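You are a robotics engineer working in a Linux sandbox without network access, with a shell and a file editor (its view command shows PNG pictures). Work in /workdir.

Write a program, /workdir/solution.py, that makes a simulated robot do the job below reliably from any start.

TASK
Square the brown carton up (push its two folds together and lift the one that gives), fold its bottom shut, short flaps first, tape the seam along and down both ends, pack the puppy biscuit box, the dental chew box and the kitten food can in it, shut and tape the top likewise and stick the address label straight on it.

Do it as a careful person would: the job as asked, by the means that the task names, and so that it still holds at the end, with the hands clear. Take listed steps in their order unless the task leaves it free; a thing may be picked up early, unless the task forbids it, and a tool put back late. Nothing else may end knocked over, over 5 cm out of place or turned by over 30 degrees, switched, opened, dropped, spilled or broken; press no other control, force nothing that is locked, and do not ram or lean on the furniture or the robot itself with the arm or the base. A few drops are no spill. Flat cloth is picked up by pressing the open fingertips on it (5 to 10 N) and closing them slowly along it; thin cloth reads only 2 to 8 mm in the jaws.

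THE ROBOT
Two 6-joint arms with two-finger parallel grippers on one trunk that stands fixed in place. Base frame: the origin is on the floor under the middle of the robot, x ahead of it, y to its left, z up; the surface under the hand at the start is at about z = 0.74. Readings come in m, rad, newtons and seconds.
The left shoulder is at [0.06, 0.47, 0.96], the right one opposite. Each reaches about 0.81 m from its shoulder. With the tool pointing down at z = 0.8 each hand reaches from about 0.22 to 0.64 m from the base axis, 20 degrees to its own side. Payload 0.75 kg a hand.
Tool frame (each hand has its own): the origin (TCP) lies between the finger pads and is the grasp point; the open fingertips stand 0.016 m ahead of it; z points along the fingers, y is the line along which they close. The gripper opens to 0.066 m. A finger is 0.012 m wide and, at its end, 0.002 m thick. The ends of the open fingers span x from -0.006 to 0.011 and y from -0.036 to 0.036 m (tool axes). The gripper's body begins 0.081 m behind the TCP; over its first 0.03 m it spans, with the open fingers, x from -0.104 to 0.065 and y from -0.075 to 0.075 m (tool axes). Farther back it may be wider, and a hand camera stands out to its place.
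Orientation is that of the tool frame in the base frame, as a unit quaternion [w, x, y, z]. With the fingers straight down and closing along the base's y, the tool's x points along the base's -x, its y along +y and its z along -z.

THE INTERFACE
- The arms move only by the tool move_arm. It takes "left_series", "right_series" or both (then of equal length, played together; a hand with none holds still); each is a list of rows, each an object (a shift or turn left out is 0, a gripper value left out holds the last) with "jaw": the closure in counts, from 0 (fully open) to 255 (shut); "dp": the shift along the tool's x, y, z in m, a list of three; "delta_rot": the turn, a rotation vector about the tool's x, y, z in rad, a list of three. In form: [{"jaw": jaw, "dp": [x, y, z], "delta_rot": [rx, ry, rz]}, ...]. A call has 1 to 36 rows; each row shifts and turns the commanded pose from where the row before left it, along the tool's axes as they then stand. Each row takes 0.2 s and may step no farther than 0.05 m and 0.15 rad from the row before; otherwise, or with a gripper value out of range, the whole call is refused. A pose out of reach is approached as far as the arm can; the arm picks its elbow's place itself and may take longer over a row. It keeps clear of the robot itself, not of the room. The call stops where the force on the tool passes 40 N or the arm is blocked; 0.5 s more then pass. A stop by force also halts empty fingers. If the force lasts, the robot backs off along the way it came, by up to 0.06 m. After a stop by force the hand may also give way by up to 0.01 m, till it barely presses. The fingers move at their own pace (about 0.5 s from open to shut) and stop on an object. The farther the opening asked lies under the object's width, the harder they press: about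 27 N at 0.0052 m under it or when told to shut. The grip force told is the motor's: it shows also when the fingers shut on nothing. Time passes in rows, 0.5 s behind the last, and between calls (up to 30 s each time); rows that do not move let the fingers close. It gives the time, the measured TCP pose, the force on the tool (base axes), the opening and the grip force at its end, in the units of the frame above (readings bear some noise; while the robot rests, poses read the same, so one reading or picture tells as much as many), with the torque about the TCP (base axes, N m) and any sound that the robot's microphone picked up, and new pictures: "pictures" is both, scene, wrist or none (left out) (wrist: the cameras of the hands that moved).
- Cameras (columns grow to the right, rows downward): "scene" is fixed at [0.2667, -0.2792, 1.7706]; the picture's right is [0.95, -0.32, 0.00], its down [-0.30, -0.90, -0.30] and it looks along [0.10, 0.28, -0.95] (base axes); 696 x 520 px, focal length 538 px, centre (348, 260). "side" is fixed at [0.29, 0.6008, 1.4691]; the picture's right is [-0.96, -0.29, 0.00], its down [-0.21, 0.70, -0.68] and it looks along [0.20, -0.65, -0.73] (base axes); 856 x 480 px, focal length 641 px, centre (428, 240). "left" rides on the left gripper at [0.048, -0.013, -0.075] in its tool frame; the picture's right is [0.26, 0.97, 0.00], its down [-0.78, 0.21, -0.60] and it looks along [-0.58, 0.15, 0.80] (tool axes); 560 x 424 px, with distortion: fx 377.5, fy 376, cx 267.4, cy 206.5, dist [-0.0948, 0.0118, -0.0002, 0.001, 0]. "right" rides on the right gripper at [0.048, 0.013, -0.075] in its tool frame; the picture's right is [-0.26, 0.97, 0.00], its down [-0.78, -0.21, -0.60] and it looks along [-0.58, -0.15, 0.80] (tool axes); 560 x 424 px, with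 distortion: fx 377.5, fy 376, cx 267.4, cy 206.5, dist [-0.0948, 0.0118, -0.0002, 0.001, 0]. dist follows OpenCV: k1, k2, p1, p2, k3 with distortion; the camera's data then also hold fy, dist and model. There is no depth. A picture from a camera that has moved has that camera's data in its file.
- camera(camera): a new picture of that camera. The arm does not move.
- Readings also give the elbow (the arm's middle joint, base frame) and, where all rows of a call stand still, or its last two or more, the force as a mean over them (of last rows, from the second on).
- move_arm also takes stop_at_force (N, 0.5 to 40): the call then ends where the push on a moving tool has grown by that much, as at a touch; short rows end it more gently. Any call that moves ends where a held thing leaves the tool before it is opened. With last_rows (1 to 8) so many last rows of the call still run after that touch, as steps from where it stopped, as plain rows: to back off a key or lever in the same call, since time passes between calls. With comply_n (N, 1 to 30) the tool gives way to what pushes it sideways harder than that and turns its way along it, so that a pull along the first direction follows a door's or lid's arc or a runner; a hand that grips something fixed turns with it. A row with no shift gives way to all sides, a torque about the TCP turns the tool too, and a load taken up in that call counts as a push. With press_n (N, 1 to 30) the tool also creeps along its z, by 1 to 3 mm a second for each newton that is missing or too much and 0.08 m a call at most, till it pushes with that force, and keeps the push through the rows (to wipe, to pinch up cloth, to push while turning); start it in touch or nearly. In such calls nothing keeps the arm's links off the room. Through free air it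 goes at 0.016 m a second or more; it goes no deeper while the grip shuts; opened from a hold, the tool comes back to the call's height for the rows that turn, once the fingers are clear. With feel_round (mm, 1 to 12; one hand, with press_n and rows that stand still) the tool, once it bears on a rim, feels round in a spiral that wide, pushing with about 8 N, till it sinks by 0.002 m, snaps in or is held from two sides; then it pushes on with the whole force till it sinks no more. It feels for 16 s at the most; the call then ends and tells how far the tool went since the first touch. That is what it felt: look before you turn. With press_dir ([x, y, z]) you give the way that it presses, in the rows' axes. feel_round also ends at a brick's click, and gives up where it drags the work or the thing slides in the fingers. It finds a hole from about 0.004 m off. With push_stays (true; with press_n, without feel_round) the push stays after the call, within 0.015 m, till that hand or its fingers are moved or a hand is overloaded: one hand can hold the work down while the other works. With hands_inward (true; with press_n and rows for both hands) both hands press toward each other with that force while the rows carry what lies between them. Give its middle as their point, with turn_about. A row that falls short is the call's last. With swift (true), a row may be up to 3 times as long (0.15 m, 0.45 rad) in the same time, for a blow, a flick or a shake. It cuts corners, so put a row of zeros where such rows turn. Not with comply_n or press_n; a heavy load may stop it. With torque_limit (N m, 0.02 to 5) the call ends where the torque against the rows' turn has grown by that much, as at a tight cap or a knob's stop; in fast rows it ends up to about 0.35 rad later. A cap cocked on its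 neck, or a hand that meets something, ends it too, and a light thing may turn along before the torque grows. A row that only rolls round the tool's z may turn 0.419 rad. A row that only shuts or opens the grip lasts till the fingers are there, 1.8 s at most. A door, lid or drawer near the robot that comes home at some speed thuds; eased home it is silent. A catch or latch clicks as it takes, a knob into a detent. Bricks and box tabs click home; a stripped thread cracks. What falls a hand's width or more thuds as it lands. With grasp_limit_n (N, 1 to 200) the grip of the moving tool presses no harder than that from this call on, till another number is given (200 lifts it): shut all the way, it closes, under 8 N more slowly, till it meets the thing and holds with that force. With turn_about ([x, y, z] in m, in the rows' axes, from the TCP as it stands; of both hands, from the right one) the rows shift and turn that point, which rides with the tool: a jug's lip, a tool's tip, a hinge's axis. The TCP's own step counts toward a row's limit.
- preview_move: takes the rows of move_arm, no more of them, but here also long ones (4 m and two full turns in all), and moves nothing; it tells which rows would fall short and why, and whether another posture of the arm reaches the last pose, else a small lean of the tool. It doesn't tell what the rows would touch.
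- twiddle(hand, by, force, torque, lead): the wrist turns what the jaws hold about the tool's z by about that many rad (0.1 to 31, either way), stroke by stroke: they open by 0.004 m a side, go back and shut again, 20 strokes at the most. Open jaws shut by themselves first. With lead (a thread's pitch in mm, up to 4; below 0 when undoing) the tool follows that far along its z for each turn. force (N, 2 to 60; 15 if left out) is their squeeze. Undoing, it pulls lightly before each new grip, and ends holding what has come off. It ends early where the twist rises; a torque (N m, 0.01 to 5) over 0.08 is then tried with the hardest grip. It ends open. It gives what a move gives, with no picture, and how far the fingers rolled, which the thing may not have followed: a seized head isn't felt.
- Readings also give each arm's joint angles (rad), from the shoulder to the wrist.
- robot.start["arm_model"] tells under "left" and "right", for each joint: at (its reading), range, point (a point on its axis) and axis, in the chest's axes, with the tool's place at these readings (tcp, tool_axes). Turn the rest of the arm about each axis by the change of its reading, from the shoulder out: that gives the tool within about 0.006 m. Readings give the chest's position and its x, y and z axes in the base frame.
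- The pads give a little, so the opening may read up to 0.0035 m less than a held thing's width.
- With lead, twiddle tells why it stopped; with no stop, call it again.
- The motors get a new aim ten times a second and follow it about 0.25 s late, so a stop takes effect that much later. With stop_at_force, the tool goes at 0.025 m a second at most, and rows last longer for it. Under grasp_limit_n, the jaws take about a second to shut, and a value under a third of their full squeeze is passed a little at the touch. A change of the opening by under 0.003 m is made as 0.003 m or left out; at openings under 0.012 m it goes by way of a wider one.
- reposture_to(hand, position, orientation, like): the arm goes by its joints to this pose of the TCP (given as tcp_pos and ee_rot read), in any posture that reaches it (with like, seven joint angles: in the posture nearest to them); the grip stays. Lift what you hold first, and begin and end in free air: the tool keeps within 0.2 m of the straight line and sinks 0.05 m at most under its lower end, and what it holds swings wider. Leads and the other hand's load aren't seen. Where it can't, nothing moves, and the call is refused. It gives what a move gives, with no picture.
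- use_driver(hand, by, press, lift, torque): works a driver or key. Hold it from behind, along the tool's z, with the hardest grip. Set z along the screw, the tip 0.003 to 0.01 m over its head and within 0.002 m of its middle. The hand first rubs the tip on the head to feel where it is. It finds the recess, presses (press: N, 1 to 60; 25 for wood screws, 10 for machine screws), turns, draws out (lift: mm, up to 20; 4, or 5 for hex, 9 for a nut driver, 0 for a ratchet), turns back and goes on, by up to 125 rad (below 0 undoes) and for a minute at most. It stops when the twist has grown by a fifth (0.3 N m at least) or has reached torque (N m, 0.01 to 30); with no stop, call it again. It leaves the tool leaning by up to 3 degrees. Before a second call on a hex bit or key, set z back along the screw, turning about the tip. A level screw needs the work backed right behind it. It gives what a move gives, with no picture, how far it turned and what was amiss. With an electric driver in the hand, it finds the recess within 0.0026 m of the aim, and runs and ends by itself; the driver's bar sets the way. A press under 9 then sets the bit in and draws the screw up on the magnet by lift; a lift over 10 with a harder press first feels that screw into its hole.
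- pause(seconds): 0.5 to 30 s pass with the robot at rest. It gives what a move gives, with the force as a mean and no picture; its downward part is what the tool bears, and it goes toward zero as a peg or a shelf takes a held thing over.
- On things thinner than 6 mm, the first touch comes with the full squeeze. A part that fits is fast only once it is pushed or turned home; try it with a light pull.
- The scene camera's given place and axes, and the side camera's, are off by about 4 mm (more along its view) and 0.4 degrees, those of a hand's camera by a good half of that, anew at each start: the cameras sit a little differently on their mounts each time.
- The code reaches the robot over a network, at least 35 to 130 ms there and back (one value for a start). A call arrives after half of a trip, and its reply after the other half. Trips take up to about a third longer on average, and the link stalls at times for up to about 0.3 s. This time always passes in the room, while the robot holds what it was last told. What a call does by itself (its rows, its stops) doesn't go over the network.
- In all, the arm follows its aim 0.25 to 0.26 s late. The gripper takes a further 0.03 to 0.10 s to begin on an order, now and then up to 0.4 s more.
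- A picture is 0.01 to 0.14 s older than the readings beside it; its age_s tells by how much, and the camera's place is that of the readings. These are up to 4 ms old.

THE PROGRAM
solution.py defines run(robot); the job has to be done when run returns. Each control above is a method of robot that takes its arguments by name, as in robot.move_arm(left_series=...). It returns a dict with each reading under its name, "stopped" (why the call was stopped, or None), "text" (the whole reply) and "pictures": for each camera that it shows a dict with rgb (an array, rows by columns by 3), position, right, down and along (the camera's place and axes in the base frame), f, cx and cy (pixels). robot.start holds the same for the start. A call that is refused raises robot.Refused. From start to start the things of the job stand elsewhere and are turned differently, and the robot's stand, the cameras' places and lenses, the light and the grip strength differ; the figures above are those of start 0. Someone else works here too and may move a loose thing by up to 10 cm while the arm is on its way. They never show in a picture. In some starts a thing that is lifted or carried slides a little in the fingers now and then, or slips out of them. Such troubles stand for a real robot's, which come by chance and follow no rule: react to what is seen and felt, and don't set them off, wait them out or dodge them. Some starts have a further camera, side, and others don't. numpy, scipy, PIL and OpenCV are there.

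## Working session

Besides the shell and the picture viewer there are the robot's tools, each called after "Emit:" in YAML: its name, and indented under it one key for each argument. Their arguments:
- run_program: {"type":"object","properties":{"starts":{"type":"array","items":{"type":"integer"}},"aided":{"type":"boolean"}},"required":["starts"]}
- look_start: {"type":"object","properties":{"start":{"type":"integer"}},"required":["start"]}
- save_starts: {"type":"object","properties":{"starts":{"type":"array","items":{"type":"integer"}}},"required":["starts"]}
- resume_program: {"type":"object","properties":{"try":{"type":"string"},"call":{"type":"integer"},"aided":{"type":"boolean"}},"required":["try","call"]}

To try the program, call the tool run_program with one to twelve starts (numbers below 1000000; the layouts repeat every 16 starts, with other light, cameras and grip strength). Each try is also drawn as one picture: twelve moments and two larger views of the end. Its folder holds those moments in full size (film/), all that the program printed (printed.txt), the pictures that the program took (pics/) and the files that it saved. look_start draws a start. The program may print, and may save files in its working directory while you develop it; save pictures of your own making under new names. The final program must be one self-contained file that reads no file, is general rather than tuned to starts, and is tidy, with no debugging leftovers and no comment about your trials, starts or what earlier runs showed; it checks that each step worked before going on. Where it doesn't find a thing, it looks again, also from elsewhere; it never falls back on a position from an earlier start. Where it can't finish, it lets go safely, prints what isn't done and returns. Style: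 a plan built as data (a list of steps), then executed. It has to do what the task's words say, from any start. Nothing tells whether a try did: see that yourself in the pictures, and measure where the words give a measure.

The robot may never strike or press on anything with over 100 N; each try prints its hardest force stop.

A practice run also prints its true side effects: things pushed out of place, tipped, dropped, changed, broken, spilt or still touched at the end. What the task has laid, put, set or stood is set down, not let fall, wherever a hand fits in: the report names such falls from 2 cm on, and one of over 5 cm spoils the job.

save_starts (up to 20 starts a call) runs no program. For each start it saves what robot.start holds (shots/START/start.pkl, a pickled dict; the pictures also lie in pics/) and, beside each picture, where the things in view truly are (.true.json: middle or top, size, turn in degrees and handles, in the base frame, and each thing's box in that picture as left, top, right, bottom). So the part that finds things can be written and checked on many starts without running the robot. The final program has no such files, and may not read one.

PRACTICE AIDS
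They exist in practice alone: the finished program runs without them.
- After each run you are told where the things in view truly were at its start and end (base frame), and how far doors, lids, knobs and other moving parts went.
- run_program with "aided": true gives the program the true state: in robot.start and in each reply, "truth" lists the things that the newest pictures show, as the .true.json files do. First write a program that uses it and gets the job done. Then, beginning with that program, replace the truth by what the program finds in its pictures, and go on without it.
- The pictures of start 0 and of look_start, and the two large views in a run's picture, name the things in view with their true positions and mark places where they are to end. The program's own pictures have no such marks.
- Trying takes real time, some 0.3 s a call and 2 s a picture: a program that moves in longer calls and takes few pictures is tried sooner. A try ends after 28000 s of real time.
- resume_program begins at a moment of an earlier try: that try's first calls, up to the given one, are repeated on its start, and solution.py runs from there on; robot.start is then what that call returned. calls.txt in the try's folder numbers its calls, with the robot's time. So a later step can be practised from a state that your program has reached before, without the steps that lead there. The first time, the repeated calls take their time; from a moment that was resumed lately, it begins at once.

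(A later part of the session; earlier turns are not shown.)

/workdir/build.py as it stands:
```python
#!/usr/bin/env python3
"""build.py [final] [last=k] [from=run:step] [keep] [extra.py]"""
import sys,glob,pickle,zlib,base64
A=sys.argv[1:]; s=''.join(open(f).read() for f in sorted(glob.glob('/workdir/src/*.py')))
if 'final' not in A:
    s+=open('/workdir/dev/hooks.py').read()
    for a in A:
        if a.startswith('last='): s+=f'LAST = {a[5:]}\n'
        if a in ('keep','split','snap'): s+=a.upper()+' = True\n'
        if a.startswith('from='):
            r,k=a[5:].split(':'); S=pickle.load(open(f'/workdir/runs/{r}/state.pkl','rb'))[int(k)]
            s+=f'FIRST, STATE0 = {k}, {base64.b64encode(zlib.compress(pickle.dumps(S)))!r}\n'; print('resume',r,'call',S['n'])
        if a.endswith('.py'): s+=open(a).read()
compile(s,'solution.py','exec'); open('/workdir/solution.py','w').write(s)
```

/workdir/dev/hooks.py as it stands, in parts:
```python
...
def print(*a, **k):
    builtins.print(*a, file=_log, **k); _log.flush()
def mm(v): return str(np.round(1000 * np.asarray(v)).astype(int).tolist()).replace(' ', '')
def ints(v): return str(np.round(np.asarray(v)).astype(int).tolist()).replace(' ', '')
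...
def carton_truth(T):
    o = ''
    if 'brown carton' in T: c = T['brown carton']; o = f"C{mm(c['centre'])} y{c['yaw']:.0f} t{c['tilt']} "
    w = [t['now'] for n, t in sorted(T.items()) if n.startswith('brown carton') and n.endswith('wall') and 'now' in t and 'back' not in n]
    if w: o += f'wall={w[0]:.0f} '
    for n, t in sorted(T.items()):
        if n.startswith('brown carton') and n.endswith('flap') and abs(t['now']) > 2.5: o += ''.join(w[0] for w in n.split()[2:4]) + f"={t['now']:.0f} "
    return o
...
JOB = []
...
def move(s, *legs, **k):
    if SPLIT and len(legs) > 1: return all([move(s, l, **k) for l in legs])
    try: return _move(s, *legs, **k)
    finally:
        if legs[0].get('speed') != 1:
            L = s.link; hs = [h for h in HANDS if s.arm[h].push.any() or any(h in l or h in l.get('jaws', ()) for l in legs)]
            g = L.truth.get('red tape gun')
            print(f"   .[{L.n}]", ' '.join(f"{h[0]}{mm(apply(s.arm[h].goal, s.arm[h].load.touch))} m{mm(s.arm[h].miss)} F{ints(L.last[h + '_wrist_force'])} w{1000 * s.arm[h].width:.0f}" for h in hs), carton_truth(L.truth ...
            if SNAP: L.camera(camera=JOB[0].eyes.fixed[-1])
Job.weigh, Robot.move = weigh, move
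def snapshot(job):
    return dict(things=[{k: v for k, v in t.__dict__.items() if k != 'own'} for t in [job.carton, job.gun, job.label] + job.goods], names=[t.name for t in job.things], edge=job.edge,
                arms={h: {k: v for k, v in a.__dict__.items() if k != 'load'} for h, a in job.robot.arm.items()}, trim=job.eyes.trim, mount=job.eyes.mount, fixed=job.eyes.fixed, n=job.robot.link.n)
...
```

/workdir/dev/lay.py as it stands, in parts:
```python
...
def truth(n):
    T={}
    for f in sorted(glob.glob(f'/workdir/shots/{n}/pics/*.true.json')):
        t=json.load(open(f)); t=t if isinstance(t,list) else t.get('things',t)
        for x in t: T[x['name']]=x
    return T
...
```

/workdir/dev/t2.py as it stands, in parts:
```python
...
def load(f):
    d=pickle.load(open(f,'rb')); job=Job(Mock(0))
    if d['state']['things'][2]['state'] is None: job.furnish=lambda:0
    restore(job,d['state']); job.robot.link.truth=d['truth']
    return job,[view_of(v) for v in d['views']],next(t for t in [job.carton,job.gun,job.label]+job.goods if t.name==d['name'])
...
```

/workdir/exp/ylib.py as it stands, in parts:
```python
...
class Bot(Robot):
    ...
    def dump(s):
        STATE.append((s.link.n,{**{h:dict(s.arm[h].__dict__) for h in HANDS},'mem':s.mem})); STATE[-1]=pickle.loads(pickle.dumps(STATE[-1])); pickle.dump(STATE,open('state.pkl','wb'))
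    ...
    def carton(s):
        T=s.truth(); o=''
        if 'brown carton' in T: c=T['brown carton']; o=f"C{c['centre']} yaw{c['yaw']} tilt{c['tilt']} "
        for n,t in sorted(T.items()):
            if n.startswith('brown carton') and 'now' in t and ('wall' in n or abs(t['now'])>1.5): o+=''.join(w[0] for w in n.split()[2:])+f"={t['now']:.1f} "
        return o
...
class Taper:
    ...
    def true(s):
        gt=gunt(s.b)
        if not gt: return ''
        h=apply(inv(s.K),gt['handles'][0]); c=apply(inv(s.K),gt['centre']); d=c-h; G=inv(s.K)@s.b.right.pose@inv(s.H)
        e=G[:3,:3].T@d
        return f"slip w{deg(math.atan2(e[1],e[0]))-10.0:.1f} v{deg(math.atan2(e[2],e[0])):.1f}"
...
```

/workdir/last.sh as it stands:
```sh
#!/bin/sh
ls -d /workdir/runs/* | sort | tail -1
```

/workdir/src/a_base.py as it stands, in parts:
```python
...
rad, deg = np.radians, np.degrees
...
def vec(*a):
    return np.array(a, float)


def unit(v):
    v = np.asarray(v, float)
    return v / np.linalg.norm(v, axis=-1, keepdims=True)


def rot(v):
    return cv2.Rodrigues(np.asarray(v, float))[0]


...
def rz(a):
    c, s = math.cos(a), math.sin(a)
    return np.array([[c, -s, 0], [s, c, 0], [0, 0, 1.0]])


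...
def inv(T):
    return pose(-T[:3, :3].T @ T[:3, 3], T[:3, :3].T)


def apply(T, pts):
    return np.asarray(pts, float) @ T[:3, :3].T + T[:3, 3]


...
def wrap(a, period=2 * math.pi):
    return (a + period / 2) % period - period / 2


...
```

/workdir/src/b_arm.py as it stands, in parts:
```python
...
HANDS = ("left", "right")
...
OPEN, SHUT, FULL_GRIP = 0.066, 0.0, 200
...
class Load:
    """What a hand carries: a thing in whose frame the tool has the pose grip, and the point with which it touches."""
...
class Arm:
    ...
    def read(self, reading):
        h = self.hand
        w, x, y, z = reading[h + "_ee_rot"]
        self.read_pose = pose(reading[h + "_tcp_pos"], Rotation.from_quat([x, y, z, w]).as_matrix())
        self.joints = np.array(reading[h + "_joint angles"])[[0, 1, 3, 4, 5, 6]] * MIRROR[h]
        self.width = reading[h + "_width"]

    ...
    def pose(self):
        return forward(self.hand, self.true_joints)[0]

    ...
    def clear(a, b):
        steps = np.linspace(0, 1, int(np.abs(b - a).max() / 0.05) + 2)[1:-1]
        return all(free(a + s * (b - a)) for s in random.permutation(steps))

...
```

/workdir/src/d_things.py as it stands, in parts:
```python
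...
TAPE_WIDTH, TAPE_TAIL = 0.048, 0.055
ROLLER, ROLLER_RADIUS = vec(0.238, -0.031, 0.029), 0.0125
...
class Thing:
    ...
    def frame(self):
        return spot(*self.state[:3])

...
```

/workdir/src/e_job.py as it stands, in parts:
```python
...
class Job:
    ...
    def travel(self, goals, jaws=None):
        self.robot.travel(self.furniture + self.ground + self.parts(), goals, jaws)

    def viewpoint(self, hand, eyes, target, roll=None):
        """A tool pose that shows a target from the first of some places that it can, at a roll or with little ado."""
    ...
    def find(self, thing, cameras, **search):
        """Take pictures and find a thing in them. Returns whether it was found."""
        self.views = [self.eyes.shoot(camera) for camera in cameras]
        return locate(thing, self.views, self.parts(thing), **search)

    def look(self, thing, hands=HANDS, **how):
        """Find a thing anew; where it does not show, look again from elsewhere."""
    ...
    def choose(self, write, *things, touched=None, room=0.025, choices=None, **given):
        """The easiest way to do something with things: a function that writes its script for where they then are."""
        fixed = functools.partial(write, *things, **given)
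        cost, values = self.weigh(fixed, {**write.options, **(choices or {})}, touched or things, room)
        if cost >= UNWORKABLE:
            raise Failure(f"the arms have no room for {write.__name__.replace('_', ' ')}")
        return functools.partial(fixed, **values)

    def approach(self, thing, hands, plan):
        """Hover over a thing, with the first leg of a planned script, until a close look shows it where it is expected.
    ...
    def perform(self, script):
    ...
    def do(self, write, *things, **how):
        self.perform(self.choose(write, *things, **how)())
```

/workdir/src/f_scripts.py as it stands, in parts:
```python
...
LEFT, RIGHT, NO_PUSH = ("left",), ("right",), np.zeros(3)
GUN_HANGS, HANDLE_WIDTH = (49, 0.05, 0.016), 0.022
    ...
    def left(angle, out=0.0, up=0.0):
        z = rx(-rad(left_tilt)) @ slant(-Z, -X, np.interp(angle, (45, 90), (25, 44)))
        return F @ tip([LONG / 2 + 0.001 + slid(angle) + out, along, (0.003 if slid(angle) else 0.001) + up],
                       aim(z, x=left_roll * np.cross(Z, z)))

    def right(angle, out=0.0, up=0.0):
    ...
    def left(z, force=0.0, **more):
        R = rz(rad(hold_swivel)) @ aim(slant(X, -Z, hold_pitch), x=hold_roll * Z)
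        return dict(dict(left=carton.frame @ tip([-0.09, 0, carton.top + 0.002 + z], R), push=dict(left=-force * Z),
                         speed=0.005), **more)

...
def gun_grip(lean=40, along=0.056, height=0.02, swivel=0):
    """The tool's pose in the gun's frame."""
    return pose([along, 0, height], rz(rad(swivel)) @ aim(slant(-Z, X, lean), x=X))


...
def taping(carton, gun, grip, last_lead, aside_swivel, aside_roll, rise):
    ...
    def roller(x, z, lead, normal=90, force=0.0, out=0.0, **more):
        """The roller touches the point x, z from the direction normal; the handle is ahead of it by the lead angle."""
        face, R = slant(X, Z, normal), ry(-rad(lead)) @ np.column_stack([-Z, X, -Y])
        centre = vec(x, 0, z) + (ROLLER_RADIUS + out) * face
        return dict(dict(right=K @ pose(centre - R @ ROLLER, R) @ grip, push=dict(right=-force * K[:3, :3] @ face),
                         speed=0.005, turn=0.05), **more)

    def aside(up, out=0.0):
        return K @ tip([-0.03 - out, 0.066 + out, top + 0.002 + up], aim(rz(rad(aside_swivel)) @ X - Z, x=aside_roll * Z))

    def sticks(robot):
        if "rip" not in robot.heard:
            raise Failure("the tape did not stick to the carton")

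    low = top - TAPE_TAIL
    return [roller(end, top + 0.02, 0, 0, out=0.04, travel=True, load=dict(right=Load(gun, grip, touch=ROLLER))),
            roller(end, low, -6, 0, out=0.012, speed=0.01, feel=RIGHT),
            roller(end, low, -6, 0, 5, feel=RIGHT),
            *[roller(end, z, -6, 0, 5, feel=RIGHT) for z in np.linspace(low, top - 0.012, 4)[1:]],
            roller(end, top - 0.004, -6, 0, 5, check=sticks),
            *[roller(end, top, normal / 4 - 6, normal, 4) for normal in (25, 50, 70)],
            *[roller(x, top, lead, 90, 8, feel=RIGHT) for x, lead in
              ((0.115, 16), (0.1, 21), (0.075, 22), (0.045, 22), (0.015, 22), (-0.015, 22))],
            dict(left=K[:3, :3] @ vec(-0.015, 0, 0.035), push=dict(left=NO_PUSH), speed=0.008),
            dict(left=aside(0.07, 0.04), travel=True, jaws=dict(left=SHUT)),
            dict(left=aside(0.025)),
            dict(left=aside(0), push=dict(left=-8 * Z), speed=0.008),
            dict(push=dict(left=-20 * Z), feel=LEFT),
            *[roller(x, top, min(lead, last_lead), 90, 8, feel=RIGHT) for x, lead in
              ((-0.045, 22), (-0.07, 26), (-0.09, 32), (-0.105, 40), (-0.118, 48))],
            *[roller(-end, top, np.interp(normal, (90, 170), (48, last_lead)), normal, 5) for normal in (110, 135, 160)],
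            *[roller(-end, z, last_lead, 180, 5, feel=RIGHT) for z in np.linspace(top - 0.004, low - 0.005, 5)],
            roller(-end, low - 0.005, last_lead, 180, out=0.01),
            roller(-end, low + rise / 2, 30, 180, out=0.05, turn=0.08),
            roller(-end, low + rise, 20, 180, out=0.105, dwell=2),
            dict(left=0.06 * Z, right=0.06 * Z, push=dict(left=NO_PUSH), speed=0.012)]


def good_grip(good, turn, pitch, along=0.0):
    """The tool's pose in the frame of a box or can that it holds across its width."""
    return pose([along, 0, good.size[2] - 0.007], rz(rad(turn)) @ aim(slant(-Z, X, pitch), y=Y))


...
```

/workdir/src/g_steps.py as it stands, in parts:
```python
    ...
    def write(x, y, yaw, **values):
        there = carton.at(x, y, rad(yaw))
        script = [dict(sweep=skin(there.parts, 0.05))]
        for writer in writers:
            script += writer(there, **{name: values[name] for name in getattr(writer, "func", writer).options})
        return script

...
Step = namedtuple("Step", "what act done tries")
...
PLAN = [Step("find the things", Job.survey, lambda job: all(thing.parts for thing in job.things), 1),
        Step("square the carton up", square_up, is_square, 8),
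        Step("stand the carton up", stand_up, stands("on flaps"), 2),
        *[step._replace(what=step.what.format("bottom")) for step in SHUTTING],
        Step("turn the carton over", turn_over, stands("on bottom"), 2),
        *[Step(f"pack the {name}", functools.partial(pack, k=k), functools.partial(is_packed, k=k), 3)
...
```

View /workdir/v/m.png

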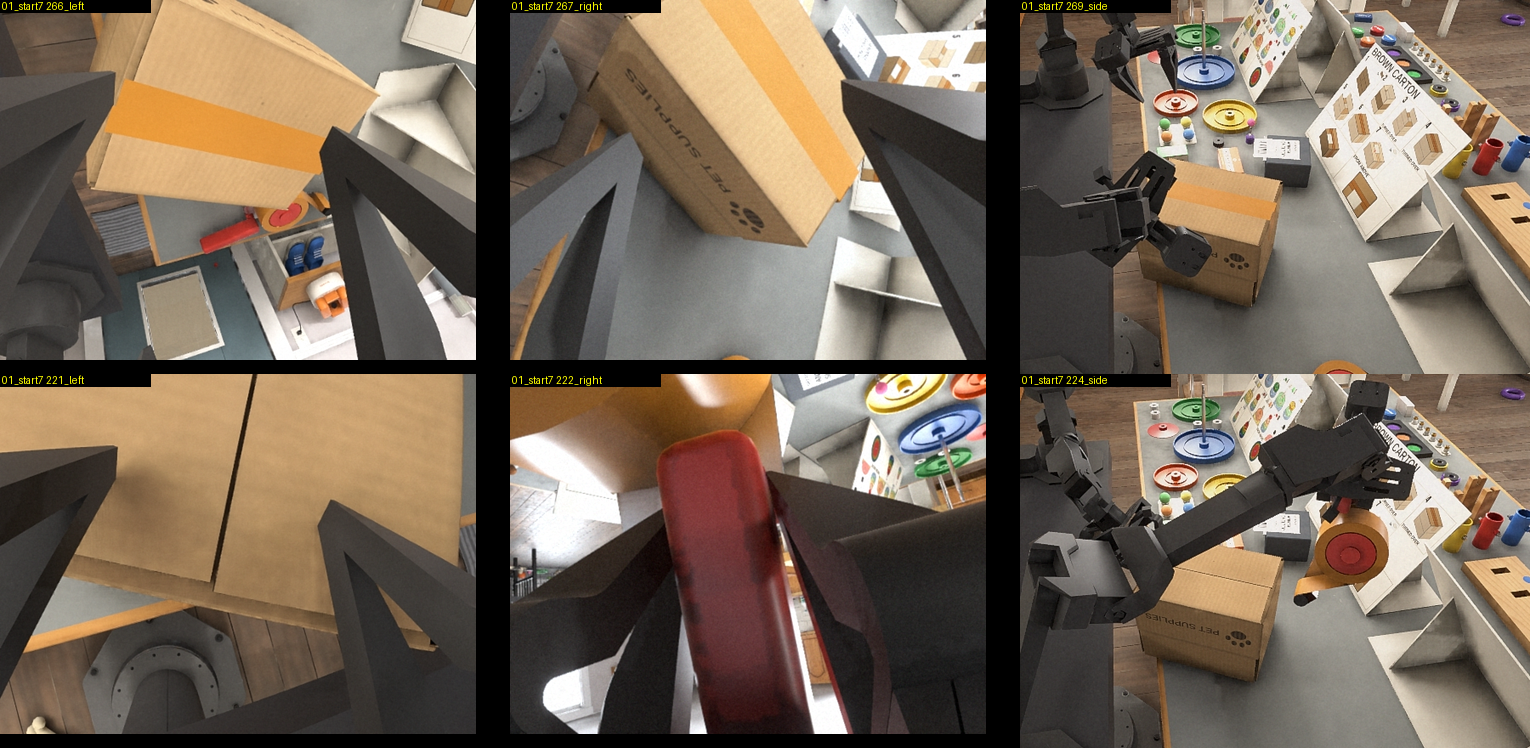

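```bash
cd /workdir; grep -l snap runs/*/log.txt; tail -n +1 exp/e57.py exp/e58.py | cut -c1-260; for r in $(grep -l snap runs/0[6-8]*/log.txt | tail -1); do grep -v "^      l tip" $r | cut -c1-200 | tail -42; done
```

```text
runs/071_start0/log.txt
runs/079_start0/log.txt
runs/101_start7/log.txt
==> exp/e57.py <==
def main(b):
    b.mem['K']=kframe(b)
    H=getgun2(b)
    jgo(b,'turn',right=gun_at([0.5,-0.38,0.84],0,-X)@H,speed=0.012,turn=0.06); b.wait(1); print(gunfit(b),gunt(b),b.right.pose)
    b.cam('side','scene','right')

==> exp/e58.py <==
def main(b):
    K=b.mem['K']; H,d=gunpose(b); print(H,d); b.mem['H']=H; t=Taper(b,K,H)
    jgo(b,right=t.g(0.18,0.135,-6),speed=0.012,turn=0.06)
    t.go(0.145,0.135,-6); t.go(0.1365,0.135,-6,5,0); t.go(0.1365,0.135,-6,5,0)
    for z in (0.145,0.155,0.165,0.175,0.183): t.go(0.1365,z,-6,5,0)
    b.cam('side')
    for a in (25,50,70):
        c,s=math.cos(rad(a)),math.sin(rad(a)); t.go(0.124+0.0125*c,0.189+0.0125*s,-6+a*0.25,5,a)
    for i,x in enumerate((0.12,0.11,0.10,0.08,0.06,0.04,0.02,0.0,-0.02)):
        t.go(x,0.2015,min(22,15+4*i),8)
    b.cam('side','scene'); b.mem['off']=t.off
[294] x-0.200 z0.124 l20 f0 e[ 8.  4. -3.] off[ 8.  2. -6.] F[ 1. -4. -5.] slip w-4.4 v0.3
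[295] x-0.210 z0.128 l20 f0 e[ 7.  5. -2.] off[ 8.  2. -6.] F[ 0. -3. -4.] slip w-3.6 v0.2
   TXT 296 heard: snap
[296] x-0.220 z0.132 l20 f0 e[ 7.  4. -3.] off[ 8.  2. -6.] F[ 2. -3. -5.] slip w-4.6 v-0.2
```

```bash
cd /workdir; tail -n +1 exp/e59.py exp/e60.py | cut -c1-260; sed -n '/class Taper/,/^def /p' exp/ylib.py | head -30; for r in 076 077 078 079; do echo == $r; cut -c1-130 runs/${r}_start0/log.txt | grep -v "^      l tip" | tail -32; done
```

```text
==> exp/e59.py <==
BLADE=vec(0.227,-0.0046,0)
def main(b):
    K=b.mem['K']; H=b.mem['H']; t=Taper(b,K,H); t.off=vec(0,0.005,0)
    b.go('left off',left=up(b.left.goal,0,0,0.03),push={'left':0*Z},speed=0.008)
    def side(z,o=0): return K@tip([-0.03-o,0.066+o,z],aim(rz(rad(-55))@X-Z,x=-Z))
    b.go(left=shifted(b.left.goal,K[:3,:3]@vec(-0.06,0.0,0.02)),jaws={'left':0}); b.go(left=shifted(b.left.goal,K[:3,:3]@vec(0,0.10,0.04)))
    jgo(b,left=side(0.27,0.05)); b.go(left=side(0.22)); b.go(left=side(0.191),speed=0.008); b.go('left on',left=side(0.191),push={'left':-20*Z})
    t.off[0]=-0.0; 
    for x,l in ((-0.05,22),(-0.07,26),(-0.09,32),(-0.105,40),(-0.118,48)): t.go(x,0.2015,l,8)
    b.cam('side')
    for a in (110,135,160):
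        c,s=math.cos(rad(a)),math.sin(rad(a)); t.go(-0.124+0.0125*c,0.189+0.0125*s,48+(a-90)*0.3,5,a)
    for z in (0.185,0.175,0.165,0.155,0.145,0.135,0.125): t.go(-0.1365,z,72,5,180)
    b.cam('side','scene'); b.mem['off']=t.off
    for l,z in ((60,0.125),(50,0.125),(42,0.125),(35,0.124),(28,0.122),(20,0.12),(20,0.11),(20,0.10)):
        G=gun_at([0,0,0],rad(l),-X); x=min(-0.1365,-0.124-apply(G,BLADE)[0])
        t.go(x,z,l,4,180,learn=False)
        if l in (42,28): b.cam('side')
    b.cam('side'); t.go(-0.19,0.12,20,learn=False); b.cam('side','scene')

==> exp/e60.py <==
def main(b):
    K=b.mem['K']; H=b.mem['H']; t=Taper(b,K,H); t.off=vec(0.008,0.002,-0.006)
    for i in range(1,14):
        t.go(-0.19-0.01*i,0.12+0.004*i,20,learn=False)
        if 'snap' in b.reading['text']: break
        if i%3==0: b.cam('side')
    b.cam('side')
    b.go(left=up(b.left.goal,0,0.02,0.08),push={'left':0*Z}); b.go(right=up(b.right.goal,0,-0.1,0.15))
    look(b,'left',apply(K,[-0.24,0.12,0.30]),apply(K,[-0.124,0,0.16])); b.cam('side')
class Taper:
    def __init__(s,b,K,H):
        s.b,s.K,s.H=b,K,H; s.R=K[:3,:3]; s.off=np.zeros(3)
        b.right.touch=apply(inv(H),ROLLER); b.right.load=(0.45,apply(inv(H),[0.12,0.02,0]))
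    def g(s,x,z,l): return gun_at(apply(s.K,vec(x,0,z)+s.off),rad(l),-s.R[:,0])@s.H
    def at(s): return apply(inv(s.K)@s.b.right.pose@inv(s.H),ROLLER)
    def true(s):
        gt=gunt(s.b)
        if not gt: return ''
        h=apply(inv(s.K),gt['handles'][0]); c=apply(inv(s.K),gt['centre']); d=c-h; G=inv(s.K)@s.b.right.pose@inv(s.H)
        e=G[:3,:3].T@d
        return f"slip w{deg(math.atan2(e[1],e[0]))-10.0:.1f} v{deg(math.atan2(e[2],e[0])):.1f}"
    def go(s,x,z,l,f=0,n=90,speed=0.004,learn=True,log=True):
        b=s.b; N=vec(math.cos(rad(n)),0,math.sin(rad(n)))
        b.go(right=s.g(x,z,l),push={'right':-f*s.R@N},speed=speed,turn=0.04)
        p=s.at(); e=p-vec(x,0,z)
        if learn:
            s.off[1]=np.clip(s.off[1]-0.7*e[1],-0.015,0.015)
            if f and n%90==0: k=0 if n!=90 else 2; s.off[k]=np.clip(e[k],-0.015,0.015)
        if log: print(f"[{b.link.n}] x{x:.3f} z{z:.3f} l{l:.0f} f{f} e{np.round(1000*e)} off{np.round(1000*s.off)} F{(s.R.T@b.right.force).round(0)} {s.true()}")
def look(b,h,eye,at,upv=Z):
== 076
== 077
[256] left off t=626.4 C[0.366, -0.216, 0.876] yaw-22.0 tilt90 bbf=90.3 bw=90.1 fbf=90.3 lbf=90.0 lw=89.9 rbf=90.0 
      r tip[ 0.342 -0.088  1.117] e[-2. -4.  0.] r[-0.1  0.4 -0.3] F[1.5 2.  2.4] w0.0218
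FAIL the left arm cannot reach [ 0.366 -0.008  0.985]
== 078
[263] left on t=644.3 C[0.366, -0.216, 0.876] yaw-22.0 tilt90 bbf=90.3 bw=90.1 fbf=90.2 lbf=90.0 lw=89.9 rbf=90.0 rw=89.9 
      r tip[ 0.341 -0.088  1.116] e[-3. -4. -1.] r[-0.4  0.4 -0.2] F[1.5 1.5 0.6] w0.0218
   TXT 264 heard: rip
[264] x-0.050 z0.202 l22 f8 e[ 0. -1. -1.] off[-0.  6. -1.] F[1. 4. 1.] slip w0.2 v0.3
   TXT 265 heard: rip
[265] x-0.070 z0.202 l26 f8 e[ 3.  1. -0.] off[-0.  5. -0.] F[2. 1. 3.] slip w-0.2 v0.0
   TXT 266 heard: rip
[266] x-0.090 z0.202 l32 f8 e[ 5.  2. -3.] off[-0.  4. -3.] F[1. 0. 4.] slip w1.2 v0.0
[267] x-0.105 z0.202 l40 f8 e[ 5.  1. -3.] off[-0.  3. -3.] F[ 1. -0.  5.] slip w2.2 v0.0
   TXT 268 heard: rip
[268] x-0.118 z0.202 l48 f8 e[ 4. -1. -6.] off[-0.  4. -6.] F[ 2. -2.  2.] slip w2.8 v0.3
[270] x-0.128 z0.201 l54 f5 e[-1.  2. -8.] off[-0.  3. -6.] F[ 1. -3. -2.] slip w0.8 v0.0
[271] x-0.133 z0.198 l62 f5 e[  1.  -2. -12.] off[-0.  4. -6.] F[-2.  1. -4.] slip w-0.5 v0.2
[272] x-0.136 z0.193 l69 f5 e[ 4.  1. -8.] off[-0.  3. -6.] F[-1. -2. -5.] slip w-1.0 v0.1
[273] x-0.137 z0.185 l72 f5 e[ 4.  1. -3.] off[ 4.  3. -6.] F[-5.  1. -2.] slip w-1.1 v0.0
   TXT 274 heard: rip
[274] x-0.137 z0.175 l72 f5 e[ 6.  1. -2.] off[ 6.  2. -6.] F[-6.  1. -3.] slip w-2.0 v0.2
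[275] x-0.137 z0.165 l72 f5 e[ 7.  1. -2.] off[ 7.  2. -6.] F[-6. -0. -2.] slip w-2.3 v0.7
   TXT 276 heard: rip
[276] x-0.137 z0.155 l72 f5 e[ 7. -0. -2.] off[ 7.  2. -6.] F[-6.  0. -1.] slip w-2.8 v0.6
[277] x-0.137 z0.145 l72 f5 e[ 7. -0. -3.] off[ 7.  2. -6.] F[-6. -1. -2.] slip w-2.7 v0.1
[278] x-0.137 z0.135 l72 f5 e[ 7. -0. -2.] off[ 7.  2. -6.] F[-6. -0. -2.] slip w-2.8 v0.6
[279] x-0.137 z0.125 l72 f5 e[ 8.  0. -2.] off[ 8.  2. -6.] F[-6.  0. -2.] slip w-2.8 v-0.3
[282] x-0.137 z0.125 l60 f4 e[12.  1.  0.] off[ 8.  2. -6.] F[-6.  3. -5.] slip w-3.6 v-0.1
[283] x-0.137 z0.125 l50 f4 e[14. -2. -0.] off[ 8.  2. -6.] F[-4.  3. -6.] slip w-3.6 v0.4
[284] x-0.137 z0.125 l42 f4 e[12.  3.  4.] off[ 8.  2. -6.] F[-5.  3. -4.] slip w-4.0 v0.8
[286] x-0.139 z0.124 l35 f4 e[7. 5. 6.] off[ 8.  2. -6.] F[-6.  3. -2.] slip w-3.7 v1.0
[287] x-0.142 z0.122 l28 f4 e[4. 6. 8.] off[ 8.  2. -6.] F[-7.  0. -0.] slip w-3.8 v1.5
[289] x-0.145 z0.120 l20 f4 e[ 1. 13. 15.] off[ 8.  2. -6.] F[-7. -0.  0.] slip w-3.5 v2.6
[290] x-0.145 z0.110 l20 f4 e[-4. 20. 17.] off[ 8.  2. -6.] F[-10.  -1.  12.] slip w-5.4 v3.8
[291] x-0.145 z0.100 l20 f4 e[-8. 25. 23.] off[ 8.  2. -6.] F[-13.   0.  16.] slip w-5.6 v4.8
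[293] x-0.190 z0.120 l20 f0 e[ 7.  3. -3.] off[ 8.  2. -6.] F[ 1. -4. -4.] slip w-4.1 v0.0
== 079
[294] x-0.200 z0.124 l20 f0 e[ 8.  4. -3.] off[ 8.  2. -6.] F[ 1. -4. -5.] slip w-4.4 v0.3
[295] x-0.210 z0.128 l20 f0 e[ 7.  5. -2.] off[ 8.  2. -6.] F[ 0. -3. -4.] slip w-3.6 v0.2
   TXT 296 heard: snap
[296] x-0.220 z0.132 l20 f0 e[ 7.  4. -3.] off[ 8.  2. -6.] F[ 2. -3. -5.] slip w-4.6 v-0.2
```

```bash
cd /workdir; cat dev/off.py | head -40; cat runs/101_start7/pics/224_side.json | head -c 600; grep -n "" runs/101_start7/calls.txt | sed -n '176,186p' | cut -c1-200
```

```text
import glob,pickle,sys,time,json
for f in sorted(glob.glob('/workdir/src/*.py')): exec(compile(open(f).read(),f,'exec'))
np.set_printoptions(suppress=True,precision=3,linewidth=220)
class Fake:
    class Refused(Exception): pass
    def __init__(s,start): s.start=start
def view_of(d):
    v=View.__new__(View); v.__dict__.update(d); v.maps={}; return v
class Mock:
    "kinematic stand-in for the robot"
    class Refused(Exception): pass
    def __init__(s,n):
        s.start=pickle.load(open(f'/workdir/shots/{n}/start.pkl','rb')); s.t=0; s.n=0; s.truth={}
        s.T={h:Arm(h,s.start).read_pose for h in HANDS}; s.w={h:OPEN for h in HANDS}; s.q={h:Arm(h,s.start).joints for h in HANDS}; s.A={h:Arm(h,s.start) for h in HANDS}
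    def reading(s):
        r=dict(time=round(s.t,1),stopped=None,text='',pictures={}); s.n+=1
        for h in HANDS:
            q=solve(h,s.T[h])[0]; q=q-s.A[h].weight_lag(q); s.q[h]=q; T=forward(h,q)[0]; x,y,z,w=Rotation.from_matrix(T[:3,:3]).as_quat()
            r.update({h+'_tcp_pos':T[:3,3].tolist(),h+'_ee_rot':[w,x,y,z],h+'_joint angles':np.insert(q*MIRROR[h],2,0).tolist(),h+'_wrist_force':[0,0,0],h+'_width':s.w[h]})
        return r
    def move_arm(s,left_series,right_series,grasp_limit_n=0):
        assert 1<=len(left_series)==len(right_series)<=36
        for h,rows in zip(HANDS,(left_series,right_series)):
            for r in rows:
                json.dumps(r); assert np.linalg.norm(r['dp'])<=0.05 and np.linalg.norm(r['delta_rot'])<=0.15 and 0<=r['jaw']<=255
                s.T[h]=s.T[h]@pose(r['dp'],rot(r['delta_rot'])); s.w[h]=OPEN*(1-r['jaw']/255)
        s.t+=0.2*len(left_series)+0.65; return s.reading()
    def reposture_to(s,hand,position,orientation,like):
        w,x,y,z=orientation; s.T[hand]=pose(position,Rotation.from_quat([x,y,z,w]).as_matrix()); s.t+=1; return s.reading()
    def camera(s,camera): s.n+=1; s.t+=0.1; return dict(text='',pictures={camera:s.start['pictures'][camera]})
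def survey_of(run):
    d=pickle.load(open(f'/workdir/runs/{run}/views.pkl','rb')); r=Robot(Fake(d['start'])); e=Eyes(r); V=[view_of(v) for v in d['views']]
    for v in V:
        if v.camera in HANDS:
            for f in np.split(fingers(OPEN),2): v.hide(apply(v.T@inv(e.mount[v.camera]),np.vstack([f,f+0.004*X])),12)
    return r,e,V,d['truth']

def draw(v,parts,box=None,size=(420,320),others=()):
    im=v.rgb[...,::-1].copy(); S=Solid(parts); k,p,d=outline(S,v.T[:3,3]); P=np.einsum('nij,nj->ni',S.T[k,:3,:3],p)+S.T[k,:3,3]
    e=v.T[:3,3]; ok=Solid(parts+list(others)).entries(e,unit(P-e)).min(0)>np.linalg.norm(P-e,axis=1)-0.0006; px=v.project(P[ok])
{"position": [0.2898, -0.7504, 1.5158], "right": [0.9867, -0.1627, 0.0], "down": [-0.1138, -0.6905, -0.7143], "along": [0.1162, 0.7048, -0.6998], "f": 533.6, "cx": 428.0, "cy": 240.0, "age_s": 0.045}176:176 316.9 s move_arm
177:177 318.6 s move_arm
178:178 326.7 s move_arm
179:179 332.9 s move_arm
180:180 333.0 s camera
181:181 333.2 s camera
182:182 333.3 s camera
183:183 333.5 s camera
184:184 335.2 s move_arm
185:185 337.5 s move_arm
186:186 338.7 s move_arm
```

```bash
cd /workdir; python3 - <<'E'
import json,glob,numpy as np
for n in (0,1,2,3,5):
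  for f in glob.glob(f'shots/{n}/pics/*.true.json'):
    T=json.load(open(f)); T=T if isinstance(T,list) else T.get('things',T)
    for t in T:
        if 'gun' in t['name']:
            d=np.array(t['centre'])-t['handles'][0]; a=np.radians(t['yaw']); print(n,t['yaw'],np.round([d[0]*np.cos(a)+d[1]*np.sin(a),-d[0]*np.sin(a)+d[1]*np.cos(a),d[2]],4),t['size'])
E
python3 - <<'E'
p='/workdir/src/f_scripts.py'; s=open(p).read()
a=s.index('    low = top - TAPE_TAIL'); b=s.index('def good_grip')
new='''    low = top - TAPE_TAIL
    return [roller(end, top + 0.02, 0, 0, out=0.04, travel=True, load=dict(right=Load(gun, grip, touch=ROLLER))),
            roller(end, low, -6, 0, out=0.012, speed=0.01, feel=RIGHT),
            roller(end, low, -6, 0, 5, feel=RIGHT),
            *[roller(end, z, -6, 0, 5, feel=RIGHT) for z in np.linspace(low, top - 0.012, 3)[1:]],
            roller(end, top - 0.004, -6, 0, 5, check=sticks),
            *[roller(end, top, normal / 4 - 6, normal, 4) for normal in (25, 50, 70)],
            roller(0.115, top, 16, 90, 6),
            *[roller(x, top, 22, 90, 7, feel=RIGHT) for x in (0.095, 0.06, 0.025, -0.015)],
            dict(left=K[:3, :3] @ vec(-0.015, 0, 0.035), push=dict(left=NO_PUSH), speed=0.008),
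            dict(left=aside(0.07, 0.04), travel=True, jaws=dict(left=SHUT)),
            dict(left=aside(0.025)),
            dict(left=aside(0), push=dict(left=-8 * Z), speed=0.008),
            dict(push=dict(left=-20 * Z), feel=LEFT),
            roller(-0.055, top, 24, 90, 7, feel=RIGHT), roller(-0.095, top, 30, 90, 7, feel=RIGHT),
            roller(-end - 0.006, top, 36, 90, 4),
            roller(-end, top, 48, 160, 1, out=0.012), roller(-end, top - 0.012, min(62, last_lead), 180, out=0.012),
            *[roller(-end, z, last_lead, 180, 5, feel=RIGHT) for z in np.linspace(top - 0.026, low - 0.005, 3)],
            roller(-end, low - 0.005, last_lead, 180, out=0.01),
            roller(-end, low + rise / 2, 30, 180, out=0.05, turn=0.08),
            roller(-end, low + rise, 20, 180, out=0.105, dwell=2),
            dict(left=0.06 * Z, right=0.06 * Z, push=dict(left=NO_PUSH), speed=0.012)]


'''
s=s[:a]+new+s[b:]
open(p,'w').write(s)
p='/workdir/dev/hooks.py'; s=open(p).read()
s=s.replace("""            g = L.truth.get('red tape gun')
""","""            g, extra = L.truth.get('red tape gun'), ''
            if g and s.right.load.thing is JOB[0].gun and g['centre'][2] > 0.82:
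                G = s.right.pose @ inv(s.right.load.grip); h = vec(*g['handles'][0]); d = unit(vec(*g['centre']) - h); e = G[:3, :3] @ unit([0.0985, 0.0174, 0])
                P = h + rot(np.cross(e, d)) @ G[:3, :3] @ (ROLLER - 0.029 * Z); K = inv(JOB[0].carton.frame)
                if 'brown carton' in L.truth:
                    c = L.truth['brown carton']; yaw = JOB[0].carton.state[2]; yaw += rad(wrap(c['yaw'] - deg(yaw), 90)); o = vec(*c['centre']) - JOB[0].carton.frame[:3, 3]
                    K = inv(pose(vec(*c['centre']) - np.sign(o @ rz(yaw)[:, 1]) * 0.087 * rz(yaw)[:, 1] + 0.053 * Z, rz(yaw)))
                print(f"   g[{L.n}] goal{mm(apply(K, apply(s.right.goal, s.right.load.touch)))} m{mm(K[:3, :3] @ s.right.miss)} true{mm(apply(K, P))} off{mm(K[:3, :3] @ s.right.offset)} F{ints(K[:3, :3] @ L.last['right_wrist_force'])} w{1000 * s.right.width:.0f} lm{mm(s.left.miss)}", ','.join(L.sounds)); L.sounds.clear(); hs = None
            if hs is not None: print(f"   .[{L.n}]", ' '.join(f"{h[0]}{mm(apply(s.arm[h].goal, s.arm[h].load.touch))} m{mm(s.arm[h].miss)} F{ints(L.last[h + '_wrist_force'])} w{1000 * s.arm[h].width:.0f}" for h in hs if h in legs[-1] or h in legs[-1].get('jaws', ()) or h in legs[-1].get('push', ()) or not any(o in legs[-1] or o in legs[-1].get('jaws', ()) for o in HANDS)), carton_truth(L.truth), ','.join(L.sounds)); L.sounds.clear()
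""")
i=s.index("""            print(f"   .[{L.n}]", ' '.join(f"{h[0]}{mm(apply(s.arm[h].goal, s.arm[h].load.touch))} m{mm(s.arm[h].miss)} F{ints(L.last[h + '_wrist_force'])} w{1000 * s.arm[h].width:.0f}" for h in hs), carton""")
j=s.index('\n',i)
s=s[:i]+s[j+1:]
s=s.replace("def snapshot(job):","""_measure_grip = measure_grip
def measure_grip(job):
    grip = _measure_grip(job); g = job.robot.link.truth.get('red tape gun'); G = job.robot.right.pose @ inv(grip)
    print(f"  grip[{job.robot.link.n}] {mm(grip[:3, 3])} {deg(math.atan2(grip[0, 2], -grip[2, 2])):.1f}", g and f"err handle{mm(apply(G, 0.029 * Z) - g['handles'][0])} centre{mm(apply(G, [0.0985, 0.0174, 0.029]) - g['centre'])}")
    pickle.dump(dict(views=[{k: x for k, x in v.__dict__.items() if k != 'maps'} for v in job.views], truth=job.robot.link.truth, tool=job.robot.right.pose, state=snapshot(job)), open(f'grip{job.robot.link.n}.pkl', 'wb'))
    return grip
def snapshot(job):""")
open(p,'w').write(s)
E
cat > dev/x3.py <<'E'


def t6(job):
    global SPLIT
    gun = job.gun
    job.perform(job.approach(gun, RIGHT, lambda: job.choose(taking_the_gun, gun))()[1:])
    job.perform(job.choose(taping, job.carton, gun, grip=gun_grip(*GUN_HANGS))()[:1])
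    grip = measure_grip(job)
    SPLIT = True
    job.perform(job.choose(taping, job.carton, gun, grip=grip)())
    SPLIT = False
    job.carton.taped = "snap" in job.robot.heard
    job.do(laying_the_gun_down, gun)
    job.find(gun, RIGHT)
    job.look(job.carton)
    K = job.carton.frame
    job.travel({'left': job.viewpoint('left', [apply(K, [-0.3, 0.12, 0.36]), apply(K, [-0.25, 0.15, 0.4])], apply(K, [-0.124, 0, 0.16])), 'right': job.viewpoint('right', [apply(K, [0.28, -0.15, 0.36]), apply(K, [0.24, -0.2, 0.36])], apply(K, [0.124, 0, 0.16]))})
    job.find(job.carton, HANDS)
PLAN[4:] = [Step('trial', t6, lambda job: True, 1)] * 3
E
./build.py from=100_start7:6 keep dev/x3.py
```

```text
resume 100_start7 call 169
```

Emit:
resume_program:
  try: "100_start7"
  call: 169
  aided: true

```text
start 7: the program ran to its end; ended at 441 s after 62 calls; force stops 0; side effects: none; picture: runs/102_start7/film.png
truly, at the start (base frame, m): brown carton middle [0.444, -0.113, 0.742], turned -96.0 degrees; puppy biscuit box middle [0.48, 0.149, 0.759], turned 88.0 degrees; brown carton inside top [0.4, -0.109, 0.828], turned -96.0 degrees; dental chew box middle [0.335, 0.221, 0.756], turned 1.0 degrees; kitten food can middle [0.356, 0.087, 0.759], turned 114.0 degrees; address label middle [0.595, 0.13, 0.815], turned -105.0 degrees; blue ball middle [0.389, 0.301, 0.762], turned -90.0 degrees; orange ball middle [0.327, 0.301, 0.762], turned -90.0 degrees; brown carton front bottom flap middle [0.351, -0.104, 0.742], turned to 0.0 degrees (shut 90.0, open 0.0); brown carton left bottom flap middle [0.358, -0.069, 0.749], turned to 0.0 degrees (shut 90.0, open 0.0); brown carton back bottom flap middle [0.335, -0.273, 0.752], turned to 0.0 degrees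 (shut 90.0, open 0.0); brown carton left wall middle [0.448, -0.078, 0.749], turned to 2.0 degrees (shut 90.0, open 0.0); yellow ball middle [0.389, 0.363, 0.762], turned -90.0 degrees; thumb nut middle [0.47, 0.27, 0.747], turned -90.0 degrees; green ball middle [0.327, 0.363, 0.762], turned -90.0 degrees; ball stand middle [0.358, 0.332, 0.744], turned -90.0 degrees
truly, at the end (base frame, m): brown carton middle [0.337, -0.209, 0.876], turned -28.0 degrees; puppy biscuit box middle [0.48, 0.149, 0.759], turned 88.0 degrees; brown carton inside top [0.378, -0.133, 0.921], turned -28.0 degrees; dental chew box middle [0.335, 0.221, 0.756], turned 1.0 degrees; kitten food can middle [0.356, 0.087, 0.759], turned 114.0 degrees; address label middle [0.595, 0.13, 0.815], turned -105.0 degrees; brown carton right bottom flap middle [0.449, -0.17, 0.923], turned to 90.0 degrees (shut 90.0, open 0.0); brown carton right wall middle [0.486, -0.191, 0.876], turned to 89.1 degrees (shut 90.0, open 0.0); brown carton left bottom flap middle [0.31, -0.096, 0.923], turned to 90.0 degrees (shut 90.0, open 0.0); brown carton left wall middle [0.272, -0.075, 0.876], turned to 89.1 degrees (shut 90.0, open 0.0); brown carton front bottom flap middle [0.357, -0.171, 0.927], turned to 90.2 degrees (shut 90.0, open 0.0); brown carton back bottom flap middle [0.401, -0.096, 0.927], turned to 90.3 degrees (shut 90.0, open 0.0); brown carton right top flap middle [0.485, -0.191, 0.787], turned to 1.2 degrees (shut 90.0, open 0.0); brown carton back wall middle [0.422, -0.058, 0.876], turned to 90.9 degrees (shut 90.0, open 0.0); red tape gun middle [0.508, -0.496, 0.769], turned 14.0 degrees; brown carton left top flap middle [0.272, -0.075, 0.787], turned to 0.0 degrees (shut 90.0,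 open 0.0)
truly, parts that move: brown carton front bottom flap turns from 90 (shut) to 0 (open) degrees: 0 at the start, 0 to 90.3 on the way, 90.2 at the end; brown carton left bottom flap turns from 90 (shut) to 0 (open) degrees: 0 at the start, 0 to 90 on the way, 90 at the end; brown carton back bottom flap turns from 90 (shut) to 0 (open) degrees: 0 at the start, 0 to 90.3 on the way, 90.3 at the end; brown carton left wall turns from 90 (shut) to 0 (open) degrees: 2 at the start, 2 to 89.1 on the way, 89.1 at the end; brown carton back wall turns from 90 (shut) to 0 (open) degrees: 90.9 at the start, 90.9 to 90.9 on the way, 90.9 at the end; brown carton left top flap turns from 90 (shut) to 0 (open) degrees: 0 at the start, 0 to 0 on the way, 0 at the end; brown carton right bottom flap turns from 90 (shut) to 0 (open) degrees: 90 at the start, 90 to 90 on the way, 90 at the end; brown carton front top flap turns from 90 (shut) to 0 (open) degrees: 2.9 at the start, -0.8 to 2.9 on the way, -0.8 at the end
```

```bash
cd /workdir; d=$(./last.sh); cut -c1-150 $d/log.txt
```

```text
STEP 6 trial [169] t=0
  plan taking_the_gun 0.0 
  see[171] tape gun q0.68/1 [422,-539] 14 err[1,-1] 0.1 z0.769 t0
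   .[172] r[486,-523,788] m[-4,0,-3] F[-2,0,2] w46 C[341,-222,876] y-27 t90 wall=89 bb=90 fb=90 ft=3 lb=90 rb=90  
   .[173] r[486,-523,748] m[1,2,2] F[-3,0,6] w46 C[341,-222,876] y-27 t90 wall=89 bb=90 fb=90 ft=3 lb=90 rb=90  
   .[174] r[486,-523,748] m[2,2,2] F[-2,0,4] w22 C[341,-222,876] y-27 t90 wall=89 bb=90 fb=90 ft=3 lb=90 rb=90  
   .[175] r[486,-523,758] m[0,0,-1] F[2,-1,-8] w22 C[341,-222,876] y-27 t90 wall=89 bb=90 fb=90 ft=3 lb=90 rb=90  
   .[176] r[486,-523,788] m[2,0,3] F[2,-1,-7] w22 C[341,-222,876] y-27 t90 wall=89 bb=90 fb=90 ft=3 lb=90 rb=90  
   g[177] goal[266,-289,-81] m[5,2,6] true[423,-196,-54] off[3,1,2] F[0,-1,-7] w22 lm[-1,0,1] 
  plan taping 0.0 
  grip[183] [60,0,17] 40.1 err handle[-3,-1,7] centre[-4,-1,2]
  plan taping 0.0 
   g[185] goal[147,1,-55] m[-2,-1,-1] true[150,3,-63] off[0,0,0] F[0,0,-2] w22 lm[-1,0,1] 
   g[186] goal[135,1,-55] m[0,-1,6] true[142,3,-57] off[1,0,1] F[9,2,-4] w22 lm[-1,0,1] 
   g[187] goal[135,1,-34] m[-3,1,0] true[139,7,-41] off[0,1,-3] F[6,0,-6] w22 lm[-1,0,0] rip
   g[188] goal[135,1,-12] m[-5,0,1] true[140,5,-20] off[-3,0,-3] F[5,0,-6] w22 lm[-1,0,0] rip
   g[189] goal[135,1,-4] m[-6,0,1] true[141,3,-13] off[-5,1,-4] F[6,0,-7] w22 lm[-1,0,0] 
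   g[190] goal[134,1,5] m[-6,-3,-5] true[141,4,-7] off[-5,1,-4] F[8,3,-4] w23 lm[-1,0,0] 
   g[191] goal[131,1,10] m[-6,-2,-3] true[138,2,0] off[-5,1,-4] F[6,4,-2] w23 lm[-1,0,0] 
   g[192] goal[127,1,12] m[-6,-4,-3] true[134,1,3] off[-5,1,-4] F[4,3,-1] w23 lm[-1,0,0] 
   g[193] goal[114,0,13] m[6,-9,-6] true[134,-4,3] off[-5,1,-4] F[6,2,-1] w23 lm[-1,0,0] rip
   g[194] goal[94,0,12] m[10,-11,-3] true[127,-5,9] off[-5,1,-4] F[5,2,3] w23 lm[-1,0,0] 
   g[195] goal[59,0,12] m[-10,4,-1] true[69,6,11] off[-12,8,-3] F[2,2,3] w23 lm[-1,0,0] rip
   g[196] goal[24,-1,12] m[-5,0,-1] true[38,3,10] off[-5,6,-1] F[2,4,3] w23 lm[-1,0,0] rip
   g[197] goal[-16,-1,12] m[0,3,0] true[0,5,11] off[-1,6,-1] F[2,2,4] w23 lm[-1,0,0] rip
   g[198] goal[-13,-4,12] m[-3,2,1] true[-1,3,10] off[-1,4,0] F[0,2,4] w22 lm[0,0,3] 
   g[200] goal[-13,-4,12] m[-3,1,1] true[-2,0,10] off[-1,4,0] F[1,1,3] w22 lm[-2,1,-2] 
   g[201] goal[-13,1,12] m[-3,0,0] true[-3,3,11] off[-1,4,0] F[1,0,4] w22 lm[-4,-3,6] 
   g[202] goal[-12,0,12] m[-3,0,1] true[-4,2,10] off[-1,4,0] F[1,2,4] w22 lm[-4,-4,6] 
   g[203] goal[-52,-7,13] m[-1,0,1] true[-43,-5,10] off[-1,4,0] F[1,0,1] w22 lm[-1,4,6] rip
   g[204] goal[-93,-9,12] m[-1,5,-1] true[-80,-3,11] off[0,4,1] F[2,-1,1] w22 lm[-1,4,6] rip
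   g[205] goal[-128,-10,12] m[-6,-1,-7] true[-127,-8,1] off[0,0,-1] F[1,-2,-5] w22 lm[-1,4,6] rip
   g[206] goal[-145,-10,8] m[0,0,-2] true[-137,-7,4] off[0,0,-1] F[3,-3,-5] w22 lm[0,5,6] 
   g[207] goal[-146,-10,-12] m[-4,1,-2] true[-142,-5,-17] off[0,0,-1] F[2,-3,-4] w22 lm[0,5,6] 
   g[208] goal[-134,-11,-26] m[-2,0,0] true[-130,-10,-30] off[0,0,-1] F[-5,1,-3] w22 lm[0,5,6] rip
   g[209] goal[-134,-11,-43] m[-2,-1,1] true[-130,-11,-47] off[-2,1,-1] F[-5,1,-3] w22 lm[0,5,6] rip
   g[210] goal[-134,-11,-60] m[-2,-1,1] true[-130,-13,-65] off[-2,1,-1] F[-5,0,-3] w22 lm[0,5,6] 
   g[211] goal[-144,-11,-60] m[-5,0,-1] true[-142,-10,-65] off[-2,1,-2] F[2,-2,-3] w22 lm[-1,6,5] 
   g[212] goal[-184,-11,-40] m[-5,3,4] true[-185,-7,-42] off[-2,1,-2] F[0,0,-6] w22 lm[-1,6,7] 
   g[213] goal[-239,-12,-25] m[-5,4,4] true[-244,-6,-27] off[-2,1,-2] F[-1,1,-7] w22 lm[-1,6,7] snap
   g[214] goal[-235,-18,35] m[-8,4,5] true[-239,-12,34] off[-2,1,-2] F[0,0,-6] w22 lm[5,5,8] 
  plan laying_the_gun_down 0.0 
   .[218] r[657,-512,821] m[-2,0,0] F[1,0,-2] w22 C[337,-209,876] y-28 t90 wall=89 bb=90 fb=90 lb=90 rb=90  
   .[219] r[486,-523,760] m[-5,2,-3] F[-1,0,-1] w22 C[337,-209,876] y-28 t90 wall=89 bb=90 fb=90 lb=90 rb=90  
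   .[220] r[486,-523,748] m[-1,3,2] F[-5,0,8] w22 C[337,-209,876] y-28 t90 wall=89 bb=90 fb=90 lb=90 rb=90  
   .[221] r[486,-523,748] m[-1,3,2] F[1,0,0] w46 C[337,-209,876] y-28 t90 wall=89 bb=90 fb=90 lb=90 rb=90  
   .[222] r[486,-523,828] m[-3,3,1] F[0,0,-2] w46 C[337,-209,876] y-28 t90 wall=89 bb=90 fb=90 lb=90 rb=90  
  see[223] tape gun q0.65/1 [423,-537] 14 err[2,-2] 0.2 z0.769 t0
  see[228] brown carton q0.66/1 [376,-133] [-28,90,90,90,90,90] err[-3,0,1] -0.4 | C[337,-209,876] y-28 t90 wall=89 bb=90 fb=90 lb=90 rb=90 
  see[231] brown carton q0.68/1 [376,-133] [-28,90,90,90,90,90] err[-3,0,1] -0.4 | C[337,-209,876] y-28 t90 wall=89 bb=90 fb=90 lb=90 rb=90 
ALL DONE
END [231] t=440.8
```

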